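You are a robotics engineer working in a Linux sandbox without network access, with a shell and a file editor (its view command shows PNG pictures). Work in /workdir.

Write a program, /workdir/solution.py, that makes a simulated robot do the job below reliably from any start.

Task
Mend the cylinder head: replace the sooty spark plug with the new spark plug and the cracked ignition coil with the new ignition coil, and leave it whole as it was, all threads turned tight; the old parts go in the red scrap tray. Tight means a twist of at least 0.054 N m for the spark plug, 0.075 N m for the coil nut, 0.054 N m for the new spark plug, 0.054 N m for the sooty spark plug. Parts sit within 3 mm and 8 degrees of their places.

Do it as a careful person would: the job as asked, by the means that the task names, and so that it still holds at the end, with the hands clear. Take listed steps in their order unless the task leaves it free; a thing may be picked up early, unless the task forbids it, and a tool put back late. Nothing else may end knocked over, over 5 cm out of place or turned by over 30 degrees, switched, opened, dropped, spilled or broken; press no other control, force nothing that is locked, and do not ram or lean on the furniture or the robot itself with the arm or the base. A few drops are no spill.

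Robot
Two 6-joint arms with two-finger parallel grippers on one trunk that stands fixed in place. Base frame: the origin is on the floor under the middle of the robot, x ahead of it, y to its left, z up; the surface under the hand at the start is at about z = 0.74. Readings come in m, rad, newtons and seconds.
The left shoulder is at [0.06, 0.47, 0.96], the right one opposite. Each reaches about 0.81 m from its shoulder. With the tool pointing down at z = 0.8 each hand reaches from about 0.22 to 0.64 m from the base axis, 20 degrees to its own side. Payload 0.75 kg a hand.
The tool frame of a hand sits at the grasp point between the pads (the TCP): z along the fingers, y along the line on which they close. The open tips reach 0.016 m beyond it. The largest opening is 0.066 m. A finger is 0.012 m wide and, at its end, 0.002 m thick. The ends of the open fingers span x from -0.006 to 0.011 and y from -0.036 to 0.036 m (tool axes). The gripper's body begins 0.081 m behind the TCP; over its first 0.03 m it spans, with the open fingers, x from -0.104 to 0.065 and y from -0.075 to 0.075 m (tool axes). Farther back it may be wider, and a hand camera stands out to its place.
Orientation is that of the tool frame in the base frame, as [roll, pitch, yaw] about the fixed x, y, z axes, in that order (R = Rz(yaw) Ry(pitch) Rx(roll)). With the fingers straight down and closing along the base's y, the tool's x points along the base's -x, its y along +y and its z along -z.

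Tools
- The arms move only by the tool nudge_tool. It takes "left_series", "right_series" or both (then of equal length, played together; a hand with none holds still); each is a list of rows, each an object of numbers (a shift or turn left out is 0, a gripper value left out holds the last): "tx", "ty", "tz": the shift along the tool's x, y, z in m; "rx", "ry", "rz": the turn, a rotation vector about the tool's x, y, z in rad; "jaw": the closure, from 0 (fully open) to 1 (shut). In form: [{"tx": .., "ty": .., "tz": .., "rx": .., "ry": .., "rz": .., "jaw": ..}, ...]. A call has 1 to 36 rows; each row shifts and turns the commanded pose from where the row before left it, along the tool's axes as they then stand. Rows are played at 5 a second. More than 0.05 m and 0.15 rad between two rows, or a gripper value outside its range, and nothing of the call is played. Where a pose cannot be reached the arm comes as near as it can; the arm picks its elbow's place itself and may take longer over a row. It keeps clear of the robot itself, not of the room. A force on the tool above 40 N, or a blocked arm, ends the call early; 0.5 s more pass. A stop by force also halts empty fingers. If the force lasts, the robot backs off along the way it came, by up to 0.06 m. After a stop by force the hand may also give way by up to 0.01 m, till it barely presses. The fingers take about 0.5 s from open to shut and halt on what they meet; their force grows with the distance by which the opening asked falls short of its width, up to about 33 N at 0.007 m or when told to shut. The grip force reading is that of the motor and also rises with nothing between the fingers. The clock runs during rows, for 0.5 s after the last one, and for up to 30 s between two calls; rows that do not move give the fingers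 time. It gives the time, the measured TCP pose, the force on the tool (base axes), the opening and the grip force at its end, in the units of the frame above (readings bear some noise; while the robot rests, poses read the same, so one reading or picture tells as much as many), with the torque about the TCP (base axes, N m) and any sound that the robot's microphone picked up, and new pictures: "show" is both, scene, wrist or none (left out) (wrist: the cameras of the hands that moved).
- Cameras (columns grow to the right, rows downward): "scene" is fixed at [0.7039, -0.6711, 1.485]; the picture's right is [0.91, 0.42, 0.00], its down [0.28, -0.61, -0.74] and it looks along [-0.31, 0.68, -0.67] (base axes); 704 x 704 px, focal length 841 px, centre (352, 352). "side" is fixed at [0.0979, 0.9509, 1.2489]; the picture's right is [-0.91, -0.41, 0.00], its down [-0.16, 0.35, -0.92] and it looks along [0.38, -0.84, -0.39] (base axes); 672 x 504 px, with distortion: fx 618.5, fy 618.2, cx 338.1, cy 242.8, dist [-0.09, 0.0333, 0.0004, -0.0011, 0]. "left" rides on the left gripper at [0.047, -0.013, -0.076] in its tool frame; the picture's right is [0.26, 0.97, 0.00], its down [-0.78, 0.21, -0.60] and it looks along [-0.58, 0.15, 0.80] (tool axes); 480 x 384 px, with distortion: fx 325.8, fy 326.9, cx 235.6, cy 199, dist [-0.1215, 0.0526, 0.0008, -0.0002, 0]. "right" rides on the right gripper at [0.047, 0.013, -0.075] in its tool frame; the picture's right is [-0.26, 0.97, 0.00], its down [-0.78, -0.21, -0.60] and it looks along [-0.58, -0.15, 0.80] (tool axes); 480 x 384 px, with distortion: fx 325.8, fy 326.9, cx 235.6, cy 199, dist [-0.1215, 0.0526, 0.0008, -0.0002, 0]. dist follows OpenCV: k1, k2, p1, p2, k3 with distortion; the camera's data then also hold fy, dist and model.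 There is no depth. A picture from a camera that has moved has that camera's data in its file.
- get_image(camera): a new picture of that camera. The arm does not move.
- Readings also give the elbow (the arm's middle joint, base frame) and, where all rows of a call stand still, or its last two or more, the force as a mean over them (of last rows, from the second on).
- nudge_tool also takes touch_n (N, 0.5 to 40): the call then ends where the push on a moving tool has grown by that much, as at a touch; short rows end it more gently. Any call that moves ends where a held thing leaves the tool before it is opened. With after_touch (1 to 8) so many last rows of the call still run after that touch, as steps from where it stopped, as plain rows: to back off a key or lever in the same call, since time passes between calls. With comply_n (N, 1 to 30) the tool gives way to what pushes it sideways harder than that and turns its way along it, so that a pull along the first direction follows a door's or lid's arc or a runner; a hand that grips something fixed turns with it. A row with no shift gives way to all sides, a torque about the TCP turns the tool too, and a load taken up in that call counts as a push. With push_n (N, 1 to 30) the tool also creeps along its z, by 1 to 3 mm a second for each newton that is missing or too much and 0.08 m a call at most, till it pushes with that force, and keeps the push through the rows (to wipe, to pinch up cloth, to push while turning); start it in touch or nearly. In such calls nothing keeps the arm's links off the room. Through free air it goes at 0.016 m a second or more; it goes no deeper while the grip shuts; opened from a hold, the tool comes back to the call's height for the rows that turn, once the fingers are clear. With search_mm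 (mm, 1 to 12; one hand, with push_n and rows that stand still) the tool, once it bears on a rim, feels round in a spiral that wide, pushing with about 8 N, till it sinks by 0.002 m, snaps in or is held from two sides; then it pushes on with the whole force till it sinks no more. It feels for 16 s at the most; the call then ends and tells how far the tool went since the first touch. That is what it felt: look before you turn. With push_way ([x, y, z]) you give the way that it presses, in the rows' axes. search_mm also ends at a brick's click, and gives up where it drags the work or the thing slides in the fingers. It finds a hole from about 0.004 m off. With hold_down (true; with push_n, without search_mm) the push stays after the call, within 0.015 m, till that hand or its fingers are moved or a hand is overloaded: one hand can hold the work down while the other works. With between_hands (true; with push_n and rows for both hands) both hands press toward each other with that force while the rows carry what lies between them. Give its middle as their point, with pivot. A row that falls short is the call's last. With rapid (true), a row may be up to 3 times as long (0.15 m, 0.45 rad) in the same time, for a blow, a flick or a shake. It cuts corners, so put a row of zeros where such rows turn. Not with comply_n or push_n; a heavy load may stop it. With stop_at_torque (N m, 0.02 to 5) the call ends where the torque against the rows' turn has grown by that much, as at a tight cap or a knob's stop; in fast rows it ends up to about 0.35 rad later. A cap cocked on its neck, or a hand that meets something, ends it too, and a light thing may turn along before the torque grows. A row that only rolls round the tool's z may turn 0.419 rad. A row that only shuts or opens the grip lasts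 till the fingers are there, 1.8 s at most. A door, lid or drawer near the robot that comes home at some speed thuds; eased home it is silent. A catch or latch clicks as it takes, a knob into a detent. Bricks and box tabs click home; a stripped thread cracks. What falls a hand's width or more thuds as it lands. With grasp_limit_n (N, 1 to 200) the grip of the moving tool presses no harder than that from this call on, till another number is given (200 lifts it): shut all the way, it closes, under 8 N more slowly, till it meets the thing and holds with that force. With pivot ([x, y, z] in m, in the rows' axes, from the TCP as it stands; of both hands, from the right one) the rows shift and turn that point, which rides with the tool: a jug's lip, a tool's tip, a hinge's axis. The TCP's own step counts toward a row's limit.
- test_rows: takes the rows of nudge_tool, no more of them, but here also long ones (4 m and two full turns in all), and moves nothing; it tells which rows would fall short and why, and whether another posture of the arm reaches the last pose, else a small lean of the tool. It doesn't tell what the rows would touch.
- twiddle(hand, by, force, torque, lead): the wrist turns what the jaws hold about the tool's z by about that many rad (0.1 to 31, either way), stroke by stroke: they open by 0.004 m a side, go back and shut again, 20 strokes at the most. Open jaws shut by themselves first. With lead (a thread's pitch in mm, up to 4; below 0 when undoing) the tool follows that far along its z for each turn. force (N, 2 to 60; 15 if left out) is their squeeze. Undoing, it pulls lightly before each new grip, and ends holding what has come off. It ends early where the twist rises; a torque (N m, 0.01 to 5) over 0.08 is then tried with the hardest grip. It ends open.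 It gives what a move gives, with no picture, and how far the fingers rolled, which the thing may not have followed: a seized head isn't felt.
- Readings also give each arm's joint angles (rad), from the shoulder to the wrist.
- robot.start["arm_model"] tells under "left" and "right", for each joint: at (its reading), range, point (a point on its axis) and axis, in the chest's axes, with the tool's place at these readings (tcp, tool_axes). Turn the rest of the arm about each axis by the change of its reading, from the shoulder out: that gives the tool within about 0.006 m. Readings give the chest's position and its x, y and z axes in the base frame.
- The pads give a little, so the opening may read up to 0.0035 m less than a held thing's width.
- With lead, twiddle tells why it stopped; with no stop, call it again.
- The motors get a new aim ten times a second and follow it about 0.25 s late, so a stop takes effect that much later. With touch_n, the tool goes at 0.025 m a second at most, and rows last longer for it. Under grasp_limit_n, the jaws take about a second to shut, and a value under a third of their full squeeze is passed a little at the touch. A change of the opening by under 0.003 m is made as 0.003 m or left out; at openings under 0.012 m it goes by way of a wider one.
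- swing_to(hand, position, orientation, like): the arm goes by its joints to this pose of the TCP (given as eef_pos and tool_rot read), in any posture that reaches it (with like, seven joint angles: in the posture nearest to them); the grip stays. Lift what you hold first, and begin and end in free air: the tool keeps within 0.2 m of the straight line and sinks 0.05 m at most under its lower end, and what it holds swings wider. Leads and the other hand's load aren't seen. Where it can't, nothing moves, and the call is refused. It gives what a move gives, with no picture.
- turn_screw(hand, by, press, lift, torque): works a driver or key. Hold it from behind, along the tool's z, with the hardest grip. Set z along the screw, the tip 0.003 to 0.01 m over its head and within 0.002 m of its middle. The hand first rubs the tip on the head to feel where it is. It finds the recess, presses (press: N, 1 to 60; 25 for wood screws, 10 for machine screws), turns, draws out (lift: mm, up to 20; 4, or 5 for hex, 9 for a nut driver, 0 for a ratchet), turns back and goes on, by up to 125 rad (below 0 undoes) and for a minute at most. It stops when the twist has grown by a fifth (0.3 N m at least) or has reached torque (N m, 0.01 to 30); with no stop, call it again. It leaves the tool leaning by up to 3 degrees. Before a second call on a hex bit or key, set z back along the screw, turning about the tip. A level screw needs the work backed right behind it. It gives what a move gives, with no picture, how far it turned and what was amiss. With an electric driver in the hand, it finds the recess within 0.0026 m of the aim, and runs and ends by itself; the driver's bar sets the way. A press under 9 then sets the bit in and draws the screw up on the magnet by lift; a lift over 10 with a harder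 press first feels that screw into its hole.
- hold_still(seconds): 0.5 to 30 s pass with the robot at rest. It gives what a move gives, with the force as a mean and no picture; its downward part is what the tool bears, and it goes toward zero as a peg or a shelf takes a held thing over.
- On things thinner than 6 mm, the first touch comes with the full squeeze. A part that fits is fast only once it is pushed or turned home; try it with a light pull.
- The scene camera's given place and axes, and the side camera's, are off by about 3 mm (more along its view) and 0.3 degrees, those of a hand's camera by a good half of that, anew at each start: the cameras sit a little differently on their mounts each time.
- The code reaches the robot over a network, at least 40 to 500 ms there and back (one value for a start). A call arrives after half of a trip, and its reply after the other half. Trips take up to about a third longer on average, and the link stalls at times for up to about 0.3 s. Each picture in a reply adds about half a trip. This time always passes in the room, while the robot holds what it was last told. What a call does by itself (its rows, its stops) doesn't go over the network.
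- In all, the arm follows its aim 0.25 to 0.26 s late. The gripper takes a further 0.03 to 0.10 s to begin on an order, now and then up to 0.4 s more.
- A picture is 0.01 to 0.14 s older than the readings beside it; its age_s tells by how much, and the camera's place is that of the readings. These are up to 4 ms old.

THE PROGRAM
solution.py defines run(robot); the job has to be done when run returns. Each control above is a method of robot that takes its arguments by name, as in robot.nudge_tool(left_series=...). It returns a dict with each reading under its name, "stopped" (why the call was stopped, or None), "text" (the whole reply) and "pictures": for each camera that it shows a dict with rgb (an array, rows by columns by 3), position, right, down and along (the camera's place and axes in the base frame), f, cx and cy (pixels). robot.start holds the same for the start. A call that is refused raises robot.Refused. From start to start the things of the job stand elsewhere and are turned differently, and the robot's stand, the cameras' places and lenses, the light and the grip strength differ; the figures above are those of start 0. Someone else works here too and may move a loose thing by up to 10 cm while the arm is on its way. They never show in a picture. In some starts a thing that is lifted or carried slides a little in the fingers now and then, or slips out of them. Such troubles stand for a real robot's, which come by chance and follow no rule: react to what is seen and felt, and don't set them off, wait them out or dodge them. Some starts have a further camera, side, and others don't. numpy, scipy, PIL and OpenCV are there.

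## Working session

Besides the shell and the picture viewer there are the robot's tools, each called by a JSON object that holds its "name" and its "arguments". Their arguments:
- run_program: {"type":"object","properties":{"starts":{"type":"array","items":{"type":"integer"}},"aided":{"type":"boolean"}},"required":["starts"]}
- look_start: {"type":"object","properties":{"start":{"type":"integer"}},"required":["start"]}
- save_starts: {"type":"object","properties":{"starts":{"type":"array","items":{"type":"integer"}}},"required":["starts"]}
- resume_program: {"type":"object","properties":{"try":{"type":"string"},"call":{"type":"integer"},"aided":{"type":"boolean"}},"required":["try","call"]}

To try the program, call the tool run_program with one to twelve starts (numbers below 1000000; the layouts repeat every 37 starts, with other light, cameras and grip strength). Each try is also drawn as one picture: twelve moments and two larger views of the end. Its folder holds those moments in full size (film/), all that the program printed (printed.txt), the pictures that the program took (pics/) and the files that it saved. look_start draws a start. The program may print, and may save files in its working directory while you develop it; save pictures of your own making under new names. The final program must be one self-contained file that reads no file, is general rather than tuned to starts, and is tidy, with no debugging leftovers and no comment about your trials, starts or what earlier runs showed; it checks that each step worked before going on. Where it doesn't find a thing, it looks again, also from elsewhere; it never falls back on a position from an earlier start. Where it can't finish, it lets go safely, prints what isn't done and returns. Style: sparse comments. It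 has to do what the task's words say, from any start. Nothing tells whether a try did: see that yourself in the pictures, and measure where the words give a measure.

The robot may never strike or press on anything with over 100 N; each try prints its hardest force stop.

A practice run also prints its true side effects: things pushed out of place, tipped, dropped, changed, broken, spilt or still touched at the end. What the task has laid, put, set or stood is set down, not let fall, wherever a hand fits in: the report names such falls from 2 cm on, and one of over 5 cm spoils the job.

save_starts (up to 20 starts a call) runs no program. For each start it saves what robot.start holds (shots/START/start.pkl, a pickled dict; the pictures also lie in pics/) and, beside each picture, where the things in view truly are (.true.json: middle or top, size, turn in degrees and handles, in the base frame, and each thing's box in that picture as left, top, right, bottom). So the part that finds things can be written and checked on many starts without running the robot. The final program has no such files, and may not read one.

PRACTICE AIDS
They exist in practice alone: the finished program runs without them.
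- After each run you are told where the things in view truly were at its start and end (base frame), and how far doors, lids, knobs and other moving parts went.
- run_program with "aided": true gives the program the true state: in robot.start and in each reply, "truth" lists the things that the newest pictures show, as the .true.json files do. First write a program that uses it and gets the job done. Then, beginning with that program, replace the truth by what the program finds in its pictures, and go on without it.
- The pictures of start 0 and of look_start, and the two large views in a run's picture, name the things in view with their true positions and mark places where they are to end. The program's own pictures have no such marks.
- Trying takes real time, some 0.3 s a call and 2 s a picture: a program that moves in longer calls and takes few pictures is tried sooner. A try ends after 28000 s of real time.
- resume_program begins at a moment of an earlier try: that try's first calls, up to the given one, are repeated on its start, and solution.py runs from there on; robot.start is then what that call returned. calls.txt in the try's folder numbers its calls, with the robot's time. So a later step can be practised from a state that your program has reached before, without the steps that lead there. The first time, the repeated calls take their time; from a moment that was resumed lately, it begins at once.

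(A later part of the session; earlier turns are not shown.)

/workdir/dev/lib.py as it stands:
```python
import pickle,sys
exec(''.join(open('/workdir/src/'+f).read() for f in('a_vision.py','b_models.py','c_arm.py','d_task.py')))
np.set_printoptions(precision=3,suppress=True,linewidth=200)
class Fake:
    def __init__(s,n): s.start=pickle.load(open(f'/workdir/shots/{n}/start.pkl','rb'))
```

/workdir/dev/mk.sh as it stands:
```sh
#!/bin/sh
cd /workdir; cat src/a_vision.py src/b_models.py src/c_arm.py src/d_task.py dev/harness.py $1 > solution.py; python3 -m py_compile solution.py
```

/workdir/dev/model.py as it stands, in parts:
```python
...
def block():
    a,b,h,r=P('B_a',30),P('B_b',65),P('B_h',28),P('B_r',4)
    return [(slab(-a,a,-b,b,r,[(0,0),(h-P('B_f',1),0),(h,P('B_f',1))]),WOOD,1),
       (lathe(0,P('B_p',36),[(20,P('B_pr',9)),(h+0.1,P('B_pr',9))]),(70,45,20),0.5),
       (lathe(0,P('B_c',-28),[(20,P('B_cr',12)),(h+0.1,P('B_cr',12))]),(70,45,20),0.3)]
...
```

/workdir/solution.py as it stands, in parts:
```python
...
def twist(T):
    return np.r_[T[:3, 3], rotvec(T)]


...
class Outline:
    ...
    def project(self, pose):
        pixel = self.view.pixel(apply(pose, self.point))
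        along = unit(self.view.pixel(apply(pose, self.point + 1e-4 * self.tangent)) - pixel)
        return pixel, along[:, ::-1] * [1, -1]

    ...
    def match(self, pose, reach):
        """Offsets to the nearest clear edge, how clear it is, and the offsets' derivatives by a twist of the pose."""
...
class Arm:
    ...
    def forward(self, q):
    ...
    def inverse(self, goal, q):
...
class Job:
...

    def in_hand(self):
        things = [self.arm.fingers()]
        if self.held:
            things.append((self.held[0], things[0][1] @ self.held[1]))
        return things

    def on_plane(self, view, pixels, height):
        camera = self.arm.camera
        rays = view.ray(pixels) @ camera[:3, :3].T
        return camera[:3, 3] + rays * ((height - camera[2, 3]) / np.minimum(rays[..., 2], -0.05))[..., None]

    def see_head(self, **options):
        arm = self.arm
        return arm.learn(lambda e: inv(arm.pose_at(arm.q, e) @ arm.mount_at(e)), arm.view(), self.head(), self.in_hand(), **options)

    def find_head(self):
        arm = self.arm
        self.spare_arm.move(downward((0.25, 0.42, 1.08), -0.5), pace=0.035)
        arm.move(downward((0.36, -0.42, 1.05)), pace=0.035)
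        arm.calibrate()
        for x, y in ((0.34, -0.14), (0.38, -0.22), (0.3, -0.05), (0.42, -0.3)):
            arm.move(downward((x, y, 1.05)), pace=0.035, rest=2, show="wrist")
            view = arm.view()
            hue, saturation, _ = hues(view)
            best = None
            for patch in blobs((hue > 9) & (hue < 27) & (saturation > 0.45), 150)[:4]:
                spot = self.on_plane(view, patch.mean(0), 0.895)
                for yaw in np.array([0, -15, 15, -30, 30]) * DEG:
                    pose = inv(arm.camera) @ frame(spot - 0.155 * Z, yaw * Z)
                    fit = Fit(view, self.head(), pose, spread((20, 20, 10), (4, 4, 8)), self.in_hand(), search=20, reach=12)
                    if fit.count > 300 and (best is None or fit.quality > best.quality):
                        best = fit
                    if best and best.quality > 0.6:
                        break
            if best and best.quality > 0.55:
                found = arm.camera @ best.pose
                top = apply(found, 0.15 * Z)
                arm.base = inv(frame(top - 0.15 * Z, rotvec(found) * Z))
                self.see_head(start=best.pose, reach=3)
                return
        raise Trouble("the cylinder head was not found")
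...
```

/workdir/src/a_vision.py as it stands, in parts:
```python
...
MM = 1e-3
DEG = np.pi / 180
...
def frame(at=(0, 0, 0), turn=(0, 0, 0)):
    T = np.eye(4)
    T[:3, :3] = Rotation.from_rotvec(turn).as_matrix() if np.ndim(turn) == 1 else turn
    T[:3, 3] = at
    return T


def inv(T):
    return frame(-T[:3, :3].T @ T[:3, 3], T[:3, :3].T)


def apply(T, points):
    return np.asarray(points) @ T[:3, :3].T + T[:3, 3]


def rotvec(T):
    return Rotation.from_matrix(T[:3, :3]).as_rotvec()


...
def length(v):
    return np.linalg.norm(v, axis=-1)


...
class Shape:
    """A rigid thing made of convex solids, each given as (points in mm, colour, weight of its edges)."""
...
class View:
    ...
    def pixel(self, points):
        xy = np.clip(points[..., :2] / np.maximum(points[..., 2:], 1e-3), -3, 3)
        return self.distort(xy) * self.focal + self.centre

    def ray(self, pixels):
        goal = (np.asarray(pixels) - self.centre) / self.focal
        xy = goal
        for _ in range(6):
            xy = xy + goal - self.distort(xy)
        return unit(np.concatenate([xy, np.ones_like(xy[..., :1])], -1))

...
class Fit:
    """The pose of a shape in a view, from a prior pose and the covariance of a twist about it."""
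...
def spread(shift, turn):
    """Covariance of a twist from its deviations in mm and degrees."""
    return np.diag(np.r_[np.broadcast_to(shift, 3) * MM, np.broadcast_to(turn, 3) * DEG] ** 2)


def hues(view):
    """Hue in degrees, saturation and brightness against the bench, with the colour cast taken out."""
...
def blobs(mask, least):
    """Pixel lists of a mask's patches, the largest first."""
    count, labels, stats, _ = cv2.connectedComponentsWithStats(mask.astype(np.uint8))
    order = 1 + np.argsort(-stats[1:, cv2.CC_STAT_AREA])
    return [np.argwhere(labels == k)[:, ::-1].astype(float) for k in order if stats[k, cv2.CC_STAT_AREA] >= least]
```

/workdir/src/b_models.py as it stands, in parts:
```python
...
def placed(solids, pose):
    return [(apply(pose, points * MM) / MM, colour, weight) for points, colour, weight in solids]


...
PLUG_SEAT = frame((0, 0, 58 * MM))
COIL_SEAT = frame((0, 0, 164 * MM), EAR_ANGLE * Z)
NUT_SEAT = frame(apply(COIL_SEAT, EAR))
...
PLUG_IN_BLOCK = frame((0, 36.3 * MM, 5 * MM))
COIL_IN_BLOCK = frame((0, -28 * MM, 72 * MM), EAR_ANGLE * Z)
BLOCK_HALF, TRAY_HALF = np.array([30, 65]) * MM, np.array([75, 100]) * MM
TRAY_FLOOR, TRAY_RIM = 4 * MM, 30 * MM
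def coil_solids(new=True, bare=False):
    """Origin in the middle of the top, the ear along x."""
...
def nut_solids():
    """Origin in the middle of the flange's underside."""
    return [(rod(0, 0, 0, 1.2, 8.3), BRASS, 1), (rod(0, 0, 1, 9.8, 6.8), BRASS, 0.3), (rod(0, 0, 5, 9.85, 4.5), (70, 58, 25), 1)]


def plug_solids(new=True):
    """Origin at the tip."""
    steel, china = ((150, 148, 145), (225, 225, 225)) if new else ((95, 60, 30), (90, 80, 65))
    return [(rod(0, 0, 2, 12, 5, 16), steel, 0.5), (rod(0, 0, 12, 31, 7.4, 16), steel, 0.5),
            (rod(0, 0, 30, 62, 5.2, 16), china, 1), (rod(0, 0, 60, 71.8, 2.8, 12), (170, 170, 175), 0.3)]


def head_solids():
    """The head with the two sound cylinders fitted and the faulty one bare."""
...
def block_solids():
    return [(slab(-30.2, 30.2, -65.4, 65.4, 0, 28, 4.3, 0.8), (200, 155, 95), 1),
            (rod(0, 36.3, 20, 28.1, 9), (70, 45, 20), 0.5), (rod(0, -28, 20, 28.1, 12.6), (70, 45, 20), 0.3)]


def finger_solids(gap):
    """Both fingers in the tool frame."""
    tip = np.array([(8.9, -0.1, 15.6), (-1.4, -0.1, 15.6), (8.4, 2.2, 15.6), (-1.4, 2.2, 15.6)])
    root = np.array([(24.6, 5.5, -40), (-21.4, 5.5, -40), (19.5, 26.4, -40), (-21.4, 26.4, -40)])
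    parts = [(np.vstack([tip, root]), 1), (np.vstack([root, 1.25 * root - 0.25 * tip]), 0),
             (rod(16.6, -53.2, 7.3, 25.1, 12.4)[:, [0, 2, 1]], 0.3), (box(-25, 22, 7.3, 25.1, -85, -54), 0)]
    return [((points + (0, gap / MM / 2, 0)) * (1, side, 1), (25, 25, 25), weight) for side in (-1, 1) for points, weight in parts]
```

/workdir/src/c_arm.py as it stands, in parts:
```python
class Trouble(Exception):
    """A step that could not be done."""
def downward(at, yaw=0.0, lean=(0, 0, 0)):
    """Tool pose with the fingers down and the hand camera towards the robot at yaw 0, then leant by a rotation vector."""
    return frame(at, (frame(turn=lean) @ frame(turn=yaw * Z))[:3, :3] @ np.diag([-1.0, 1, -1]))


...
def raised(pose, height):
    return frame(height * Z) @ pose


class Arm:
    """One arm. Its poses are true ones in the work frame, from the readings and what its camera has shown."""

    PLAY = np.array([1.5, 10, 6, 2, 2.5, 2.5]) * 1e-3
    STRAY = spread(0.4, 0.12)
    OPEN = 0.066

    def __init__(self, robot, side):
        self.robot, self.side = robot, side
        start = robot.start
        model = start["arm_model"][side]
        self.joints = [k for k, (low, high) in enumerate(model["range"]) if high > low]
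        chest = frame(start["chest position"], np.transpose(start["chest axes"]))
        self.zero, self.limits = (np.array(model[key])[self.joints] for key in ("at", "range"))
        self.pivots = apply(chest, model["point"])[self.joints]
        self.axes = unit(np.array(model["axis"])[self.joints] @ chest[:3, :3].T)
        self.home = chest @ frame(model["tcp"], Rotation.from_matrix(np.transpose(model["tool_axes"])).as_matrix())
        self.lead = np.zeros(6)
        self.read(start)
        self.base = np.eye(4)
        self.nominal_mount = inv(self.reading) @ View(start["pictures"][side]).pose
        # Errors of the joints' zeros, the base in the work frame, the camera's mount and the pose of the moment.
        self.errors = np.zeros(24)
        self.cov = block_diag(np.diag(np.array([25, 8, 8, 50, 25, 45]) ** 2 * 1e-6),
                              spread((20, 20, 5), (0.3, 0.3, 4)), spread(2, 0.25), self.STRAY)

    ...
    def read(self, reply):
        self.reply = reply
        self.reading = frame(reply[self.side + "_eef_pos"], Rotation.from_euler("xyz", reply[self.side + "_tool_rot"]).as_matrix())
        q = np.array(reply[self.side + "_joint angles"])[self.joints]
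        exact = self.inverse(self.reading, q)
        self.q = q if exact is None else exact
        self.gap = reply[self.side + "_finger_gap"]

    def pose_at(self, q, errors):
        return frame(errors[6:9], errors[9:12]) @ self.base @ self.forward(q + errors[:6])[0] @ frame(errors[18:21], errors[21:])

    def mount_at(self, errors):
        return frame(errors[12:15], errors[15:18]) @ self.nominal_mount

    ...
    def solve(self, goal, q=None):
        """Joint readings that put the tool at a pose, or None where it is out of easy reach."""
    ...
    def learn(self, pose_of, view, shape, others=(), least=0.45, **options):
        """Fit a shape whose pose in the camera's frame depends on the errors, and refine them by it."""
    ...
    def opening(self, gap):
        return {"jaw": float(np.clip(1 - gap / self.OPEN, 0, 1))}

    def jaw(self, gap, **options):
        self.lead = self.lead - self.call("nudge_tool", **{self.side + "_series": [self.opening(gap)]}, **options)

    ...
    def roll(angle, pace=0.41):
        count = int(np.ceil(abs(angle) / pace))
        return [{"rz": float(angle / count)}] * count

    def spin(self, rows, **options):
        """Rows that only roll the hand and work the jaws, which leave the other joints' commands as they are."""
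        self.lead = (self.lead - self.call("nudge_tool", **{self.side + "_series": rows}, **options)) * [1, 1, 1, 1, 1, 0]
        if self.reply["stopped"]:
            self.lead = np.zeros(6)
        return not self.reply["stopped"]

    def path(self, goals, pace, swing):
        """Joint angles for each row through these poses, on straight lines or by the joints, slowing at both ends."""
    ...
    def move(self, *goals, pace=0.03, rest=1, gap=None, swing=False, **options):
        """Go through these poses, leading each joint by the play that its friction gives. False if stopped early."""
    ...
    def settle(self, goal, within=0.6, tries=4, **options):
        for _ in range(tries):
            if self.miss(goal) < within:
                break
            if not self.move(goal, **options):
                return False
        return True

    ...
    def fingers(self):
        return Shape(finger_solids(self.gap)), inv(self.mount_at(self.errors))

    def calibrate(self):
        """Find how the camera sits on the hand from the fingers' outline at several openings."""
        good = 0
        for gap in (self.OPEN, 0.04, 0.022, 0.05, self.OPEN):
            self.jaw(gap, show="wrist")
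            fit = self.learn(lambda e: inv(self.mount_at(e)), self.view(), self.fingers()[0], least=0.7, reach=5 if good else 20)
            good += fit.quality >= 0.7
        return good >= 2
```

```bash
cd /workdir && python3 - <<'E'
s=open('src/c_arm.py').read()
s=s.replace('''        self.lead = np.zeros(6)
        self.read(start)''','''        self.lead = np.zeros(6)
        self.held = None
        self.read(start)''')
s=s.replace('''        for gap in (self.OPEN, 0.04, 0.022, 0.05, self.OPEN):''','''        for gap in (self.OPEN, 0.024, 0.045, self.OPEN):''')
s=s.replace('''    def calibrate(self):''','''    def in_hand(self):
        things = [self.fingers()]
        if self.held:
            things.append((self.held.shape, things[0][1] @ self.held.pose))
        return things

    def on_plane(self, view, pixels, height):
        camera = self.camera
        rays = view.ray(pixels) @ camera[:3, :3].T
        return camera[:3, 3] + rays * ((height - camera[2, 3]) / np.minimum(rays[..., 2], -0.05))[..., None]

    def see(self, shape, pose, cov, **options):
        """Fit a thing near a pose in the work frame."""
        camera = self.camera
        fit = Fit(self.view(), shape, inv(camera) @ pose, cov, self.in_hand(), **options)
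        fit.pose = camera @ fit.pose
        return fit

    def see_held(self, cov):
        """Fit the held part, given the covariance of its slip in the tool frame."""
        part, (fingers, hand) = self.held, self.fingers()
        grip = inv(part.pose) @ frame(0.012 * Z)
        lever = np.block([[grip[:3, :3], np.cross(grip[:3, 3], grip[:3, :3].T).T], [np.zeros((3, 3)), grip[:3, :3]]])
        fit = Fit(self.view(), part.shape, hand @ part.pose, lever @ cov @ lever.T, [(fingers, hand)], reach=8)
        if fit.quality > 0.45:
            part.pose = inv(hand) @ fit.pose
        return fit

    def footprint(self, mask, dark, half, height):
        """The likeliest pose of an oblong of one colour on the bench, and the share of it that shows."""
        cell, view, camera = 0.003, self.view(), self.camera
        xs, ys = (camera[k, 3] + np.arange(-150, 151) * cell for k in (0, 1))
        points = apply(inv(camera), np.stack([*np.meshgrid(xs, ys), np.full((301, 301), height)], -1))
        pixels = np.where(points[..., 2:] > 0.7 * length(points)[..., None], view.pixel(points), -9).astype(np.float32)
        votes = cv2.remap(np.where(mask, 1, np.where(dark, 0, -1)).astype(np.float32), pixels[..., 0], pixels[..., 1], cv2.INTER_LINEAR)
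        reach = int(length(half) / cell) + 6
        grid = np.stack(np.meshgrid(*[np.arange(-reach, reach + 1) * cell] * 2), -1)
        best, share = None, -1
        for yaw in np.arange(-90, 90, 5) * DEG:
            beyond = outside(grid @ frame(turn=yaw * Z)[:2, :2], -half, half)
            kernel = np.where(beyond < 0, 1, np.where(beyond < 5 * cell, -1, 0)).astype(np.float32)
            score = cv2.filter2D(votes, -1, kernel, borderType=cv2.BORDER_CONSTANT) / (kernel > 0).sum()
            row, column = np.unravel_index(score.argmax(), score.shape)
            if score.max() > share:
                best, share = frame((xs[column], ys[row], 0), yaw * Z), score.max()
        return best, share

    def go(self, *goals, **options):
        if not self.move(*goals, **options):
            raise Trouble("the arm was stopped on its way: %s" % self.reply["stopped"])

    def travel(self, goal, **options):
        """Go to a pose over everything on the bench."""
        pose = self.pose
        hang = 0.016 if self.held is None else apply(self.held.pose, self.held.shape.points)[:, 2].max()
        line = np.linspace(pose[:2, 3], goal[:2, 3], 20)
        height = hang + (0.178 if outside(line, (-0.05, -0.05), (0.095, 0.22)).min() < 0.085 else 0.09)
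        self.go(*[raised(p, height - p[2, 3]) for p in (pose, goal) if p[2, 3] < height - 0.003], goal, **options)

    def take(self, part, width=None):
        """Shut the fingers on a part; True where something of its width is between them."""
        self.jaw(0)
        if not -0.003 < self.gap - (width or part.width) < 0.005:
            return False
        pose = inv(self.pose) @ part.pose
        self.held, part.pose, part.place, self.width = part, pose, "hand", self.gap
        return True

    def release(self, place, gap):
        part, self.held = self.held, None
        part.pose, part.place = self.pose @ part.pose, place
        self.jaw(gap)

    def holding(self):
        return self.gap > self.width - 0.003

    def calibrate(self):''')
s=s.replace('''class Arm:''','''def outside(points, low, high):
    """Distance of points from a box, below zero inside it."""
    beyond = np.maximum(np.array(low) - points, points - np.array(high))
    return length(beyond.clip(0)) + beyond.max(-1).clip(max=0)


def heading(pose):
    return np.arctan2(pose[1, 0], pose[0, 0])


class Arm:''')
open('src/c_arm.py','w').write(s)
E
cat > src/d_task.py <<'E'


class Part:
    """A loose part. Its pose is in the work frame, or in the tool's while it is held."""

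    def __init__(self, name, solids, grip, width, pose=None):
        self.name, self.solids, self.shape = name, solids, Shape(solids)
        self.grip, self.width, self.pose = grip, width, pose
        self.place = "block" if pose is None else "head"


class Job:
    def __init__(self, robot):
        self.right, self.left = Arm(robot, "right"), Arm(robot, "left")
        nut_grip, coil_grip, plug_grip = (downward(np.array(at) * MM, np.pi) for at in ((0, 0, 19), (-3, 0, -6), (-1, 0, 65)))
        self.nut = Part("coil nut", nut_solids(), nut_grip, 13 * MM, NUT_SEAT)
        self.old_coil = Part("cracked ignition coil", coil_solids(False), coil_grip, 30 * MM, COIL_SEAT)
        self.old_plug = Part("sooty spark plug", plug_solids(False), plug_grip, 10.4 * MM, PLUG_SEAT)
        self.new_coil = Part("new ignition coil", coil_solids(bare=True), coil_grip, 30 * MM)
        self.new_plug = Part("new spark plug", plug_solids(), plug_grip, 10.4 * MM)
        self.parts = [self.nut, self.old_coil, self.old_plug, self.new_plug, self.new_coil]
        self.base = self.block = self.tray = None

    def head(self):
        return Shape(head_solids() + [solid for part in self.parts if part.place == "head" for solid in placed(part.solids, part.pose)])

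    def spares(self):
        homes = ((self.new_plug, PLUG_IN_BLOCK), (self.new_coil, COIL_IN_BLOCK))
        return Shape(block_solids() + [solid for part, home in homes if part.place == "block" for solid in placed(part.solids, home)])

    def from_base(self, *point):
        return apply(self.base, point)

    def see_head(self, arm=None, **options):
        arm = arm or self.right
        return arm.learn(lambda e: inv(arm.pose_at(arm.q, e) @ arm.mount_at(e)), arm.view(), self.head(), arm.in_hand(), **options)

    def find_head(self):
        arm = self.right
        self.left.go(downward((0.3, 0.46, 1.08), -0.3), pace=0.04)
        arm.go(downward((0.36, -0.42, 1.05)), pace=0.04)
        arm.calibrate()
        for x, y in ((0.34, -0.14), (0.38, -0.22), (0.3, -0.05), (0.42, -0.3)):
            arm.go(downward((x, y, 1.05)), pace=0.04, rest=2, show="wrist")
            view = arm.view()
            hue, saturation, _ = hues(view)
            best = None
            for patch in blobs((hue > 9) & (hue < 27) & (saturation > 0.45), 150)[:4]:
                spot = arm.on_plane(view, patch.mean(0), 0.895)
                for yaw in np.array([0, -15, 15, -30, 30]) * DEG:
                    pose = inv(arm.camera) @ frame(spot - 0.155 * Z, yaw * Z)
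                    fit = Fit(view, self.head(), pose, spread((20, 20, 10), (4, 4, 8)), arm.in_hand(), search=20, reach=12)
                    if fit.count > 300 and (best is None or fit.quality > best.quality):
                        best = fit
                    if best and best.quality > 0.6:
                        break
            if best and best.quality > 0.55:
                found = arm.camera @ best.pose
                top = apply(found, 0.15 * Z)
                arm.base = inv(frame(top - 0.15 * Z, rotvec(found) * Z))
                self.see_head(start=best.pose, reach=3)
                return
        raise Trouble("the cylinder head was not found")

    def survey_head(self):
        arm = self.right
        for at, yaw in (((-0.05, 0.02, 0.24), -40), ((-0.03, -0.03, 0.21), 85), ((-0.04, -0.01, 0.2), 30)):
            arm.go(downward(at, yaw * DEG), rest=2, show="wrist")
            self.see_head(search=16)
        turn = frame(turn=(heading(arm.base) + arm.errors[11] + arm.errors[0]) * Z)
        self.base = frame(arm.pose[:3, 3] - apply(turn, arm.reading[:3, 3])) @ turn

    def ready_left(self):
        """Tie the left arm to the work frame by views of the head."""
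        arm = self.left
        arm.calibrate()
        arm.base = self.base
        good = 0
        for x, y, yaw in ((0.33, 0.2, -60), (0.3, 0.12, -20), (0.36, 0.12, -95), (0.3, 0.15, -50)):
            arm.go(downward(self.from_base(x, y, 1.02), yaw * DEG), pace=0.04, rest=2, show="wrist")
            good += self.see_head(arm, search=16 if good else 40, reach=5 if good else 12, least=0.55).quality >= 0.55
            if good == 2:
                return
        raise Trouble("the left camera did not find the head")

    def see_block(self):
        """Look for the block in the present view; True where it was found."""
        arm = self.right
        if self.block is not None:
            fit = arm.see(self.spares(), self.block, spread((4, 4, 3), (0.6, 0.6, 3)), reach=10)
            if fit.quality > 0.55 and fit.count > 100:
                self.block = fit.pose
                return True
        hue, saturation, value = hues(arm.view())
        wood = (hue > 22) & (hue < 45) & (saturation > 0.3)
        pose, share = arm.footprint(wood, value < 0.4, BLOCK_HALF + 0.002, 0.02)
        if share < 0.3:
            return False
        fits = [arm.see(self.spares(), pose @ frame(turn=yaw * Z), spread((10, 10, 4), (0.7, 0.7, 6)), search=12, reach=10) for yaw in (0, np.pi)]
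        fit = max(fits, key=lambda fit: fit.quality)
        if fit.quality > 0.5:
            self.block = fit.pose
        return fit.quality > 0.5

    def find_block(self):
        for x, y, yaw in ((0.27, -0.3, 0), (0.3, -0.42, 0), (0.3, -0.2, 0), (0.4, -0.35, 0)):
            self.right.travel(downward(self.from_base(x, y, 1.04), yaw), pace=0.04, gap=Arm.OPEN, rest=2, show="wrist")
            if self.see_block():
                return
        raise Trouble("the spares block was not found")

    def see_tray(self, least):
        hue, saturation, value = hues(self.left.view())
        red = (np.abs(hue + 2) < 14) & (saturation > 0.25)
        pose, share = self.left.footprint(red, value < 0.4, TRAY_HALF, TRAY_RIM)
        if share > least:
            self.tray = pose
        return share > least

    def find_tray(self):
        for x, y, yaw in ((0.3, 0.33, -50), (0.27, 0.3, 0), (0.36, 0.4, -80), (0.28, 0.18, 0)):
            self.left.go(downward(self.from_base(x, y, 1.04), yaw * DEG), pace=0.04, rest=2, show="wrist")
            if self.see_tray(0.5):
                return
        raise Trouble("the scrap tray was not found")

    def reach_for(self, grip, gap, look, hover=0.022):
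        """Bring the open fingers round a part, steered by what the camera shows on the way down."""
        arm = self.right
        arm.travel(raised(grip(), hover), gap=gap, rest=2, show="wrist")
        look()
        arm.settle(raised(grip(), hover), within=1.5, tries=2)
        arm.go(grip(), pace=0.01)
        arm.settle(grip(), within=0.8, tries=2)

    def strokes(self, part, angle, count, **options):
        """Turn a part by gripping, rolling the hand, opening and rolling back. False where that was stopped."""
        arm = self.right
        stroke = [arm.opening(0)] + arm.roll(angle) + [arm.opening(part.width + 0.007)] + arm.roll(-angle)
        return arm.spin(stroke * count, **options)

    def lifts(self, part, height):
        """Grip a part and pull lightly; True where it comes along."""
        arm = self.right
        if not arm.take(part):
            raise Trouble("the fingers missed the " + part.name)
        start = arm.pose
        arm.move(raised(start, height), pace=0.005, rest=2)
        if arm.pose[2, 3] - start[2, 3] > 0.6 * height and arm.holding():
            return True
        arm.go(raised(arm.pose, -height) if False else start)
        arm.release("head", part.width + 0.007)
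        return False

    def undo_nut(self):
        arm, nut, sweep = self.right, self.nut, 90 * DEG

        def grip(turns=0, yaw=-sweep / 2):
            return raised(NUT_SEAT, min(turns * 1.25, 7) * MM) @ frame(turn=yaw * Z) @ nut.grip

        self.reach_for(grip, 0.022, self.see_head)
        for batch in range(1, 25):
            if not self.strokes(nut, -sweep, 3):
                raise Trouble("the nut could not be turned")
            turns = 3 * batch * sweep / (2 * np.pi)
            if turns >= 5.9:
                arm.go(grip(turns, 0))
                nut.pose = raised(NUT_SEAT, 7 * MM)
                if self.lifts(nut, 0.01):
                    return
            arm.settle(grip(turns), within=1.2, tries=1)
        raise Trouble("the nut did not come off")

    def park_nut(self):
        arm = self.right
        spots = np.array(list(itertools.product(np.arange(-0.12, 0.07, 0.02), np.arange(-0.34, -0.14, 0.02), [0])))
        room = np.minimum(outside(apply(inv(self.block), spots)[:, :2], -BLOCK_HALF, BLOCK_HALF), spots[:, 0] - self.from_base(0.22, 0, 0)[0])
        spot = spots[np.argmax(np.minimum(room, 0.08) - 0.1 * length(spots))]
        goal = frame(spot, np.pi * Z) @ self.nut.grip
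        arm.travel(raised(goal, 0.015))
        arm.move(raised(goal, -0.006), pace=0.004, touch_n=4)
        arm.release("bench", 0.035)
        arm.go(raised(arm.pose, 0.04), rest=2, show="wrist")

    def pull_coil(self):
        arm, coil = self.right, self.old_coil
        self.reach_for(lambda: COIL_SEAT @ coil.grip, 0.046, self.see_head, hover=0.03)
        if not arm.take(coil):
            raise Trouble("the fingers missed the coil")
        start = arm.pose
        arm.move(raised(start, 0.02), pace=0.004, rest=2)
        arm.go(raised(start, 0.05), pace=0.008, rest=2, show="wrist")

    def plug_yaw(self, sweep):
        """The hand's yaw over the plug from which a stroke lies evenly in the wrist's range."""
        return self.right.solve(downward((0, 0, 0.125)))[5] + sweep / 2

    def undo_plug(self):
        arm, plug, sweep = self.right, self.old_plug, -300 * DEG
        yaw = self.plug_yaw(sweep)

        def grip(turns=0):
            return raised(PLUG_SEAT, turns * MM) @ frame(turn=(yaw - np.pi) * Z) @ plug.grip

        arm.travel(downward((-0.02, -0.01, 0.2), 0.3), gap=0.04, rest=2, show="wrist")
        self.see_head()
        self.reach_for(grip, 0.02, self.see_head, hover=0.026)
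        for stroke in range(1, 30):
            if not self.strokes(plug, sweep, 1):
                raise Trouble("the plug could not be turned")
            turns = stroke * abs(sweep) / (2 * np.pi)
            arm.settle(grip(turns), within=1, tries=1)
            plug.pose = raised(PLUG_SEAT, turns * MM)
            if turns >= 3 and self.lifts(plug, 0.008):
                return
        raise Trouble("the plug did not come out")

    def hand_over(self):
        """Pass the right hand's part to the left one, which takes it crosswise."""
        right, left, part = self.right, self.left, self.right.held
        at, width = ((0, 0, -0.045), 0.021) if part is self.old_coil else ((0, 0, 0.027), 0.014)
        short = 0.004 if part is self.old_coil else 0.007
        meeting = self.from_base(0.3, 0, 0.97)
        offer = downward(meeting, 0, 45 * DEG * X) @ frame(-apply(part.pose, at))
        right.travel(downward((min(offer[0, 3], -0.06), 0, 0.25)))
        right.go(offer, rest=2, show="wrist")
        right.see_held(spread((2, 0.5, 3), (0.5, 5, 2)))

        def grip(pose):
            return downward(apply(pose, at), -90 * DEG, -45 * DEG * X) @ frame(-short * Z)

        pose = right.pose @ part.pose
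        left.go(grip(pose) @ frame(-0.08 * Z), grip(pose) @ frame(-0.035 * Z), gap=Arm.OPEN, rest=2, show="wrist")
        both = Shape(part.solids + placed(finger_solids(right.gap), inv(part.pose)))
        fit = left.see(both, pose, spread(4, 1.5), search=20, reach=8)
        if fit.quality > 0.5:
            pose = fit.pose
        left.go(grip(pose), pace=0.012)
        left.settle(grip(pose), within=2, tries=2)
        in_right, part.pose = part.pose, pose
        if not left.take(part, width):
            part.pose = in_right
            raise Trouble("the left hand missed the " + part.name)
        right.held = None
        right.jaw(part.width + 0.016)
        right.go(right.pose @ frame(-0.05 * Z), pace=0.02)
        right.go(downward((min(offer[0, 3], -0.06), -0.03, 0.25)), gap=Arm.OPEN)

    def discard(self):
        arm, part = self.left, self.left.held
        side = 1 if part is self.old_coil else -1
        yaw = -50 * DEG
        arm.go(downward(apply(self.tray, (0, 0, 0.22)) + (-0.04, 0.05, 0), yaw), rest=2, show="wrist")
        self.see_tray(0.25)
        body = apply(part.pose, part.shape.points)
        goal = downward(apply(self.tray, (0, side * 0.035, 0)), yaw) @ frame(-(body.min(0) + body.max(0)) / 2 * [1, 1, 0])
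        goal = raised(goal, TRAY_FLOOR + max(body[:, 2].max(), 0.016))
        arm.go(raised(goal, 0.05), raised(goal, 0.012))
        arm.move(raised(goal, -0.006), pace=0.004, touch_n=4)
        arm.release("tray", arm.width + 0.02)
        arm.go(raised(arm.pose, 0.05), downward(apply(self.tray, (0, 0, 0.26)) + (-0.04, 0.05, 0), yaw), rest=2, show="wrist")

    def fetch_spare(self, part, home):
        arm = self.right

        def grip():
            pose = self.block @ home
            part.pose = frame(pose[:3, 3], np.pi * Z) if part is self.new_plug else pose
            return part.pose @ part.grip

        arm.travel(raised(grip(), 0.07), gap=Arm.OPEN, pace=0.04, rest=2, show="wrist")
        if not self.see_block():
            self.find_block()
        self.reach_for(grip, part.width + 0.024, self.see_block, hover=0.028)
        if not arm.take(part):
            raise Trouble("the fingers missed the " + part.name)
        arm.go(raised(arm.pose, 0.04), pace=0.008, rest=2, show="wrist")
E
python3 - <<'E'
exec(open('/workdir/dev/lib.py').read())
j=Job(Fake(8));R,L=j.right,j.left
for z in (.95,.97,1.0):
  for x in (.27,.3,.33):
    m=np.array([x,0,z]);offer=downward(m,0,45*DEG*X)@frame(-.04*Z);g=downward(m,-90*DEG,-45*DEG*X)
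    print(z,x,R.solve(offer).round(2),L.solve(g).round(2),L.solve(g@frame(-.08*Z)).round(2)[3:])
print(offer[:3,2],g[:3,2],g[:3,0])
p=np.array(L.path([g@frame(-.08*Z)],.03,False));print(np.abs(np.diff(p,axis=0)).max(0),p[:,4].min())
for x,y,yaw in ((0.33, 0.2, -60), (0.3, 0.12, -20), (0.36, 0.12, -95), (0.3, 0.15, -50),(0.3, 0.33, -50), (0.27, 0.3, 0), (0.36, 0.4, -80), (0.28, 0.18, 0)): print(L.solve(downward((x,y,1.03),yaw*DEG)))
print(R.solve(downward((.4,-.1,.9),0))[5],R.solve(downward((.4,-.1,.9),.5))[5])
E
```

```text
0.95 0.27 [0.96 0.13 1.9  0.81 0.59 0.39] [ 1.    0.24  1.84  0.86  0.53 -1.21] [ 0.76  0.67 -1.14]
0.95 0.3 [0.9  0.18 1.82 0.82 0.65 0.35] [ 0.94  0.29  1.77  0.86  0.58 -1.25] [ 0.78  0.73 -1.19]
0.95 0.33 [0.84 0.24 1.74 0.82 0.71 0.32] [ 0.88  0.34  1.69  0.85  0.64 -1.26] [ 0.79  0.78 -1.23]
0.97 0.27 [0.96 0.1  1.86 0.75 0.64 0.47] [ 1.    0.21  1.81  0.79  0.57 -1.13] [ 0.71  0.72 -1.07]
0.97 0.3 [0.9  0.15 1.79 0.76 0.69 0.42] [ 0.94  0.26  1.74  0.79  0.62 -1.17] [ 0.73  0.78 -1.13]
0.97 0.33 [0.84 0.21 1.7  0.77 0.75 0.39] [ 0.88  0.31  1.65  0.79  0.68 -1.2 ] [ 0.74  0.83 -1.17]
1.0 0.27 [0.96 0.07 1.8  0.67 0.71 0.57] [ 1.    0.17  1.76  0.7   0.64 -1.02] [ 0.65  0.8  -0.98]
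1.0 0.3 [0.9  0.12 1.72 0.69 0.76 0.52] [ 0.94  0.22  1.68  0.71  0.69 -1.07] [ 0.67  0.85 -1.04]
1.0 0.33 [0.84 0.18 1.64 0.71 0.82 0.48] [ 0.88  0.28  1.6   0.72  0.75 -1.1 ] [ 0.69  0.9  -1.09]
[ 0.     0.707 -0.707] [ 0.    -0.707 -0.707] [-0.     0.707 -0.707]
[0.015 0.024 0.039 0.086 0.092 0.177] 0.8957787279047936
[ 0.785  0.079  1.574 -0.     1.49  -0.263]
[0.969 0.224 1.378 0.    1.54  0.619]
[ 0.862  0.36   1.178 -0.001  1.604 -0.797]
[0.927 0.14  1.494 0.    1.508 0.053]
[ 0.528 -0.261  1.95  -0.     1.453 -0.346]
[ 0.68  -0.286  1.973  0.     1.455  0.679]
[ 0.229 -0.162  1.852 -0.001  1.451 -1.168]
[0.921 0.02  1.647 0.001 1.475 0.92 ]
0.8267780575377225 0.32697620222130996
```

```bash
cd /workdir && python3 - <<'E'
s=open('src/d_task.py').read()
a=s.index('    def strokes(');b=s.index('    def park_nut')
s=s[:a]+'''    def strokes(self, part, angle, count=1, first=1.0, **options):
        """Turn a part by rolling the open hand back, gripping and rolling on. It ends gripping; False where it was stopped."""
        arm = self.right
        loose, turn = arm.opening(part.width + 0.007), [arm.opening(0)] + arm.roll(angle)
        return arm.spin(arm.roll(-first * angle) + turn + ([loose] + arm.roll(-angle) + turn) * (count - 1), **options)

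    def lifts(self, height):
        """Pull lightly at what the fingers grip; True where it comes along."""
        arm = self.right
        start = arm.pose
        arm.move(raised(start, height), pace=0.005, rest=2)
        if arm.pose[2, 3] - start[2, 3] > 0.6 * height:
            return True
        arm.go(start)
        return False

    def undo_nut(self):
        arm, nut, sweep = self.right, self.nut, 90 * DEG

        def grip(turns=0, yaw=0):
            return raised(NUT_SEAT, min(turns * 1.25, 7) * MM) @ frame(turn=yaw * Z) @ nut.grip

        self.reach_for(grip, 0.022, self.see_head)
        for batch in range(1, 25):
            if not self.strokes(nut, -sweep, 3, 0.5 if batch == 1 else 1):
                raise Trouble("the nut could not be turned")
            turns = 3 * batch * sweep / (2 * np.pi)
            if turns >= 5.9:
                nut.pose = raised(NUT_SEAT, 7 * MM)
                arm.take(nut)
                if self.lifts(0.01):
                    return
                arm.release("head", 0.02)
            arm.go(grip(turns, sweep / 2), gap=0.02, rest=0)
        raise Trouble("the nut did not come off")

'''+s[b:]
a=s.index('    def plug_yaw(');b=s.index('    def hand_over')
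s=s[:a]+'''    def plug_yaw(self):
        """The hand's yaw over the plug at which the wrist is in the middle of its range."""
        return self.right.solve(downward((0, 0, 0.125)), self.right.q * [1, 1, 1, 1, 1, 0])[5]

    def undo_plug(self):
        arm, plug, sweep = self.right, self.old_plug, 300 * DEG
        middle = self.plug_yaw()

        def grip(turns=0, yaw=0):
            return raised(PLUG_SEAT, turns * MM) @ frame(turn=(middle + yaw - np.pi) * Z) @ plug.grip

        arm.travel(downward((-0.02, -0.01, 0.2), 0.3), gap=0.04, rest=2, show="wrist")
        self.see_head()
        self.reach_for(grip, 0.02, self.see_head, hover=0.026)
        for stroke in range(1, 30):
            if not self.strokes(plug, -sweep, 1, 0.5 if stroke == 1 else 1):
                raise Trouble("the plug could not be turned")
            turns = stroke * sweep / (2 * np.pi)
            if turns >= 3:
                plug.pose = raised(PLUG_SEAT, turns * MM)
                arm.take(plug)
                if self.lifts(0.008):
                    arm.go(raised(arm.pose, 0.025), pace=0.01)
                    arm.go(raised(arm.pose, 0.03))
                    arm.spin(arm.roll(sweep / 2), show="wrist")
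                    return
                arm.release("head", 0.018)
            arm.go(frame(grip(turns)[:3, 3], grip(turns, sweep / 2)[:3, :3]), gap=0.018, rest=0)
        raise Trouble("the plug did not come out")

'''+s[b:]
s=s.replace('downward(np.array(at) * MM, np.pi) for at in ((0, 0, 19), (-3, 0, -6), (-1, 0, 65)))','downward(np.array(at) * MM, np.pi) for at in ((0, 0, 19), (-3, 0, -6), (0, 0, 65)))')
s=s.replace('frame(grip(turns)[:3, 3], grip(turns, sweep / 2)[:3, :3])','grip(turns, sweep / 2)')
open('src/d_task.py','w').write(s)
E
cat > dev/harness.py <<'E'

import pickle as _pk, os as _os, time as _tm, traceback as _tb, sys as _sys
np.set_printoptions(precision=1, suppress=True, linewidth=200)
_LOG=[]; _N=[0]; _F=open('trace.txt','a'); _PIC=[]; _O=[None]; _LAST={}
def T(*a): print(*a,file=_F,flush=True)
def mm(T_): return np.r_[T_[:3,3]/MM]
def tilt(T_): return np.array([T_[0,2],T_[1,2]])/DEG
def _truth(r):
    out=[]
    if _O[0] is None: return out
    for t in r.get('truth',[]):
        if 'centre' not in t or t['name'] in('spark plug','ignition coil'): continue
        c=(np.array(t['centre'])-_O[0])/MM
        if t['name']=='coil nut' and abs(c[2]-146)<2 and min(abs(c[1]-60),abs(c[1]-142))<2: continue
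        k=''.join(w[0] for w in t['name'].split()).upper();v=f"{c[0]:.0f},{c[1]:.0f},{c[2]:.0f} y{t['yaw']:.0f} t{t['tilt']}"
        if _LAST.get(k)!=v: out.append(f'{k}<{v}>')
        _LAST[k]=v
    return out
class Spy:
    def __init__(s,robot): s._r=robot; s.start=robot.start; s.Refused=robot.Refused
    def __getattr__(s,n):
        def f(**k):
            _N[0]+=1
            r=getattr(s._r,n)(**k); _LOG.append((_N[0],n,k,r))
            extra=[l for l in r['text'].split('\n') if l and not l.startswith(('time_s','left_','right_','chest','right joints','left joints','stops so','taken'))]
            sd='left' if 'left_series' in k or 'left' in k.values() else 'right'
            fr=_sys._getframe();who=[]
            while fr:
                if isinstance(fr.f_locals.get('self'),Job): who.append(fr.f_code.co_name)
                fr=fr.f_back
            kk=' '.join(f'{len(b)}r' if 'series' in a else f'{a[:5]}={b}' for a,b in k.items() if b is not False and a not in('show','hand','camera'))
            if 'time_s' in r: T(f"#{_N[0]} {r['time_s']:.0f}s {sd[0].upper()} {who[0] if who else ''} {n[:2] if n!='nudge_tool' else ''} {kk} g{r[sd+'_finger_gap']*1e3:.1f} F{np.round(r[sd+'_wrist_force']).astype(int)} T{r[sd+'_ft_torque'][2]}",*extra,*_truth(r))
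            else: T(f'#{_N[0]} pic',*_truth(r))
            return r
        return f
def _overlay(view,fit):
    k=2;im=(255*(cv2.resize(view.rgb[...,::-1],None,fx=k,fy=k,interpolation=cv2.INTER_CUBIC)/255.)**0.7).astype(np.uint8)
    key=view.rgb[::40,::40].tobytes()
    if _PIC and _PIC[0]==key: im=_PIC[1]
    o=fit.outline;off,st,_=o.match(fit.pose,1.5)
    for u,a,s in zip(o.project(fit.pose)[0],off,st):
        cv2.circle(im,tuple(np.round(((u+0.5)*k-0.5)*16).astype(int)),14,(0,255,0) if s>0.3 and abs(a)<0.9 else (0,0,255),-1,cv2.LINE_AA,4)
    _PIC[:]=[key,im];_os.makedirs('ov',exist_ok=True);cv2.imwrite(f'ov/{_N[0]:03d}.jpg',im)
_fi=Fit.__init__
def _fit(s,view,shape,prior,cov,*a,**k):
    _fi(s,view,shape,prior,cov,*a,**k)
    if s.count:
        if s.quality>0.3 or not k.get('search'): _overlay(view,s)
        T(f'    fit{len(shape.planes)} n{s.count} q{s.quality:.2f} d',twist(inv(prior)@s.pose)/([MM]*3+[DEG]*3))
Fit.__init__=_fit
_mv=Arm.move
def _move(s,*g,**k):
    ok=_mv(s,*g,**k);T('    at',mm(s.pose),'miss',mm(s.pose)-mm(g[-1]),f'{length(rotvec(s.pose@inv(g[-1])))/DEG:.1f}');return ok
Arm.move=_move
_fp=Arm.footprint
def _foot(s,*a):
    p,sh=_fp(s,*a);T('    footprint',mm(p),f'{heading(p)/DEG:.0f} {sh:.2f}');return p,sh
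Arm.footprint=_foot
class _P(_pk.Pickler):
    def persistent_id(s,o): return 'robot' if isinstance(o,Spy) else o.__name__ if isinstance(o,type) and globals().get(o.__name__) is o and o.__name__ in('Job','Arm','Part','Shape') else None
def checkpoint(job,name):
    _P(open(f'ck_{name}.pkl','wb')).dump((_N[0],_O[0],job));T('CHECKPOINT',name,_N[0])
def begin(robot,ck=None):
    robot=Spy(robot)
    if ck is None:
        h=[t for t in robot.start.get('truth',[]) if t['name']=='cylinder head']
        _O[0]=np.array(h[0]['centre'])-[.022,.082,.074] if h else None
        T(*_truth(robot.start))
        return Job(robot)
    class U(_pk.Unpickler):
        def persistent_load(s,i): return robot if i=='robot' else globals()[i]
    _N[0],_O[0],job=U(open('/workdir/runs/'+ck,'rb')).load()
    return job
def end():
    if _sys.exc_info()[0]: T(_tb.format_exc())
    _pk.dump(_LOG,open('log.pkl','wb'))
E
cat > dev/x.py <<'E'
def abuse(job):
    arm=job.right;nut=job.nut
    g=lambda yaw=0: NUT_SEAT@frame(turn=yaw*Z)@nut.grip
    job.reach_for(lambda:g(25*DEG),0.022,job.see_head)
    arm.jaw(0)
    for i in range(6): arm.spin([{'rz':-0.03},{},{}])
    for i in range(14): arm.spin([{'rz':0.04},{},{}])
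    for i in range(3):
        arm.go(g(25*DEG),gap=0.021);arm.jaw(0);arm.spin(arm.roll(1.0),stop_at_torque=0.12 if i==0 else 2)
    arm.go(g(0),gap=0.021)
    arm.go(raised(arm.pose,.04))
    job.find_block()
    job.fetch_spare(job.new_plug,PLUG_IN_BLOCK);arm.see_held(spread((2,.5,2),(.5,4,.1)))
    arm.go(raised(arm.pose,-.039),pace=.008);arm.release('block',.03);arm.go(raised(arm.pose,.06))
    job.fetch_spare(job.new_coil,COIL_IN_BLOCK);arm.see_held(spread((2,.5,2),(.5,4,1)))
    arm.go(raised(arm.pose,-.039),pace=.008);arm.release('block',.05);arm.go(raised(arm.pose,.06))
    p=downward(apply(job.block,(0,.09,.025)),0);arm.travel(p,gap=0);arm.move(downward(apply(job.block,(0,.055,.025)),0),pace=.005,touch_n=15);arm.move(p)
    arm.go(raised(arm.pose,.1),rest=2,show='wrist');job.see_block()
    L=job.left;job.ready_left();job.find_tray()
    p=downward(apply(job.tray,(0,0.06,.03)),0);L.travel(p,gap=0);L.move(downward(apply(job.tray,(0,.115,.03)),0),pace=.005,touch_n=15);L.move(p)
    L.go(raised(p,.2),gap=.066,rest=2,show='wrist');job.see_tray(.3)
def screw_plug(job):
    arm=job.right;plug=job.new_plug
    arm.see_held(spread((2,.5,2),(.5,4,.1)))
    mid=job.plug_yaw()
    def goal(z,yaw=0): return frame((0,0,z),(mid+yaw-np.pi)*Z)@inv(plug.pose)
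    arm.travel(goal(.085),rest=2,show='wrist');job.see_head();arm.see_held(spread((1,.5,1),(.5,2,.1)))
    T('in hand',mm(plug.pose),tilt(plug.pose))
    arm.go(goal(.073));arm.settle(goal(.073));job.see_head();arm.settle(goal(.073))
    checkpoint(job,'plugover')
    arm.move(goal(.06),pace=.002,touch_n=5,rest=2,show='wrist');T('plug at',mm(arm.pose@plug.pose));job.see_head()
    sweep=300*DEG
    arm.spin(arm.roll(-sweep/2));arm.move(raised(arm.pose,-.003));arm.spin(arm.roll(sweep));T('plug at',mm(arm.pose@plug.pose))
    if job.lifts(.008): raise Trouble('not engaged')
    z=arm.pose[2,3];arm.release('head',.018)
    for i in range(16):
        arm.go(downward((0,0,z-.00083*i),mid-sweep/2),gap=.018,rest=0)
        if not job.strokes(plug,sweep,stop_at_torque=.12): break
    arm.jaw(.018);arm.go(raised(arm.pose,.05));arm.spin(arm.roll(-arm.q[5]));plug.pose=PLUG_SEAT
def push_coil(job):
    arm=job.right;coil=job.new_coil
    arm.see_held(spread((2,.5,2),(.5,4,1)))
    def goal(z): return raised(COIL_SEAT,z)@inv(coil.pose)
    arm.travel(goal(.042),rest=2,show='wrist');job.see_head();arm.see_held(spread((1,.5,1),(.5,2,1)))
    T('in hand',mm(coil.pose),tilt(coil.pose))
    arm.settle(goal(.038));job.see_head();arm.settle(goal(.038))
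    checkpoint(job,'coilover')
    arm.move(goal(.016),pace=.004,touch_n=8,rest=2,show='wrist');job.see_head();arm.settle(goal(.014),touch_n=8)
    for z in (.008,.002,-.004,-.01):
        arm.move(goal(z),pace=.003,rest=2);T('coil at',mm(arm.pose@coil.pose))
    arm.move(goal(0));arm.release('head',.046);coil.pose=COIL_SEAT;arm.go(raised(arm.pose,.04),rest=2,show='wrist');job.see_head()
def run(robot):
    job=begin(robot);arm=job.right
    try:
        job.find_head()
        blk=[t for t in robot.start['truth'] if t['name']=='spares block']
        if blk and abs(blk[0]['centre'][0]-.382)<.002 and abs(blk[0]['centre'][1]+.346)<.002:
            job.survey_head();return abuse(job)
        job.survey_head();job.find_block();job.ready_left();job.find_tray()
        checkpoint(job,'a');job.undo_nut();arm.see_held(spread((2,.5,2),(.5,4,.1)));checkpoint(job,'b');job.park_nut()
        checkpoint(job,'c');job.pull_coil();checkpoint(job,'d');job.hand_over();job.discard()
        checkpoint(job,'e');job.undo_plug();checkpoint(job,'f');job.hand_over();job.discard()
        checkpoint(job,'g');arm.go(downward((-.02,-.01,.17),.3),rest=2,show='wrist');job.see_head();arm.go(downward((0,0,.17),-.6),rest=2,show='wrist');job.see_head()
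        job.fetch_spare(job.new_plug,PLUG_IN_BLOCK);screw_plug(job)
        checkpoint(job,'h');job.fetch_spare(job.new_coil,COIL_IN_BLOCK);push_coil(job);checkpoint(job,'i')
    finally: end()
E
cat > dev/dry.py <<'E'
"""kinematic dry run of solution.py with a dummy robot (catches typos)"""
import sys,os,pickle,numpy as np
os.makedirs('/tmp/dry',exist_ok=True);os.chdir('/tmp/dry');open('trace.txt','w')
G={'__name__':'sol'};exec(compile(open('/workdir/solution.py').read(),'solution.py','exec'),G);globals().update({k:v for k,v in G.items() if k[0]!='_'})
import json,glob
n=int(sys.argv[1]);start=pickle.load(open(f'/workdir/shots/{n}/start.pkl','rb'))
start['truth']=json.load(open(glob.glob(f'/workdir/shots/{n}/pics/*scene*.true.json')[0]))['things']
O=np.array([t for t in start['truth'] if t['name']=='cylinder head'][0]['centre'])-[.022,.082,.074]
B=[t for t in start['truth'] if t['name']=='spares block'][0];BP=frame((*(B['centre']-O)[:2],0),(B['yaw']+90)*DEG*Z)
class R:
    class Refused(Exception): pass
    def __init__(s):
        s.start=start;s.r=dict(start,text='',stopped=None);s.k={h:Arm(s,h) for h in('left','right')};s.q={h:a.q for h,a in s.k.items()}
    def get_image(s,camera): return dict(pictures=start['pictures'],text='')
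    def nudge_tool(s,rapid=False,**k):
        r=dict(s.r)
        for h,a in s.k.items():
            rows=k.get(h+'_series')
            if rows is None: continue
            assert 1<=len(rows)<=36,len(rows)
            P=a.forward(s.q[h])[0]
            for w in rows:
                t=np.array([w.get(x,0) for x in('tx','ty','tz','rx','ry','rz')]);m=3 if rapid else 1
                assert length(t[:3])<=.05*m and (length(t[3:])<=.15*m or not t[:5].any() and abs(t[5])<=.419),t
                P=P@frame(t[:3],t[3:]);q=a.inverse(P,s.q[h]);assert q is not None,'reach';s.q[h]=q;r['time_s']+=.2
                if 'jaw' in w: r[h+'_finger_gap']=max(.066*(1-w['jaw']),getattr(s,'w',.013))
            r['time_s']+=.8;r[h+'_eef_pos']=P[:3,3];r[h+'_tool_rot']=Rotation.from_matrix(P[:3,:3]).as_euler('xyz');r[h+'_joint angles']=np.insert(s.q[h],2,0)
        s.r=r;return r
rb=R()
for a in (Arm,): a.PLAY=np.zeros(6)
def fit(s,view,shape,prior,cov,*a,**k): s.pose,s.cov,s.quality,s.count=prior,cov,.9,999
Fit.__init__=fit
def fh(s): s.left.go(downward((0.3,0.46,1.08),-0.3),pace=0.04);s.right.go(downward((0.34,-0.14,1.05)));s.right.base=frame(-O)
Job.find_head=fh
Arm.footprint=lambda s,m,d,half,h:(BP if half[1]<.08 else frame((-.043,.362,0)),.9)
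tk=Arm.take
def take(s,p,width=None): rb.w=width or p.width;x=tk(s,p,width);rb.w=.0;return x
Arm.take=take
if 'lifts' in dir(Job):
    lf=Job.lifts;Job.lifts=lambda s,h:lf(s,h) and s.right.held is not s.new_plug or s.right.go(raised(s.right.pose,-h))
run(rb);print('time',rb.r['time_s'])
E
dev/mk.sh dev/x.py && for s in 25 8 23 10; do python3 dev/dry.py $s 2>&1 | tail -4; done
```

```text
    ok=_mv(s,*g,**k);T('    at',mm(s.pose),'miss',mm(s.pose)-mm(g[-1]),f'{length(rotvec(s.pose@inv(g[-1])))/DEG:.1f}');return ok
  File "solution.py", line 563, in move
    raise Trouble("a pose is out of reach")
sol.Trouble: a pose is out of reach
    ok=_mv(s,*g,**k);T('    at',mm(s.pose),'miss',mm(s.pose)-mm(g[-1]),f'{length(rotvec(s.pose@inv(g[-1])))/DEG:.1f}');return ok
  File "solution.py", line 563, in move
    raise Trouble("a pose is out of reach")
sol.Trouble: a pose is out of reach
  File "/workdir/dev/dry.py", line 25, in nudge_tool
    P=P@frame(t[:3],t[3:]);q=a.inverse(P,s.q[h]);assert q is not None,'reach';s.q[h]=q;r['time_s']+=.2
                                                        ^^^^^^^^^^^^^
AssertionError: reach
  File "/workdir/dev/dry.py", line 25, in nudge_tool
    P=P@frame(t[:3],t[3:]);q=a.inverse(P,s.q[h]);assert q is not None,'reach';s.q[h]=q;r['time_s']+=.2
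                                                        ^^^^^^^^^^^^^
AssertionError: reach
```

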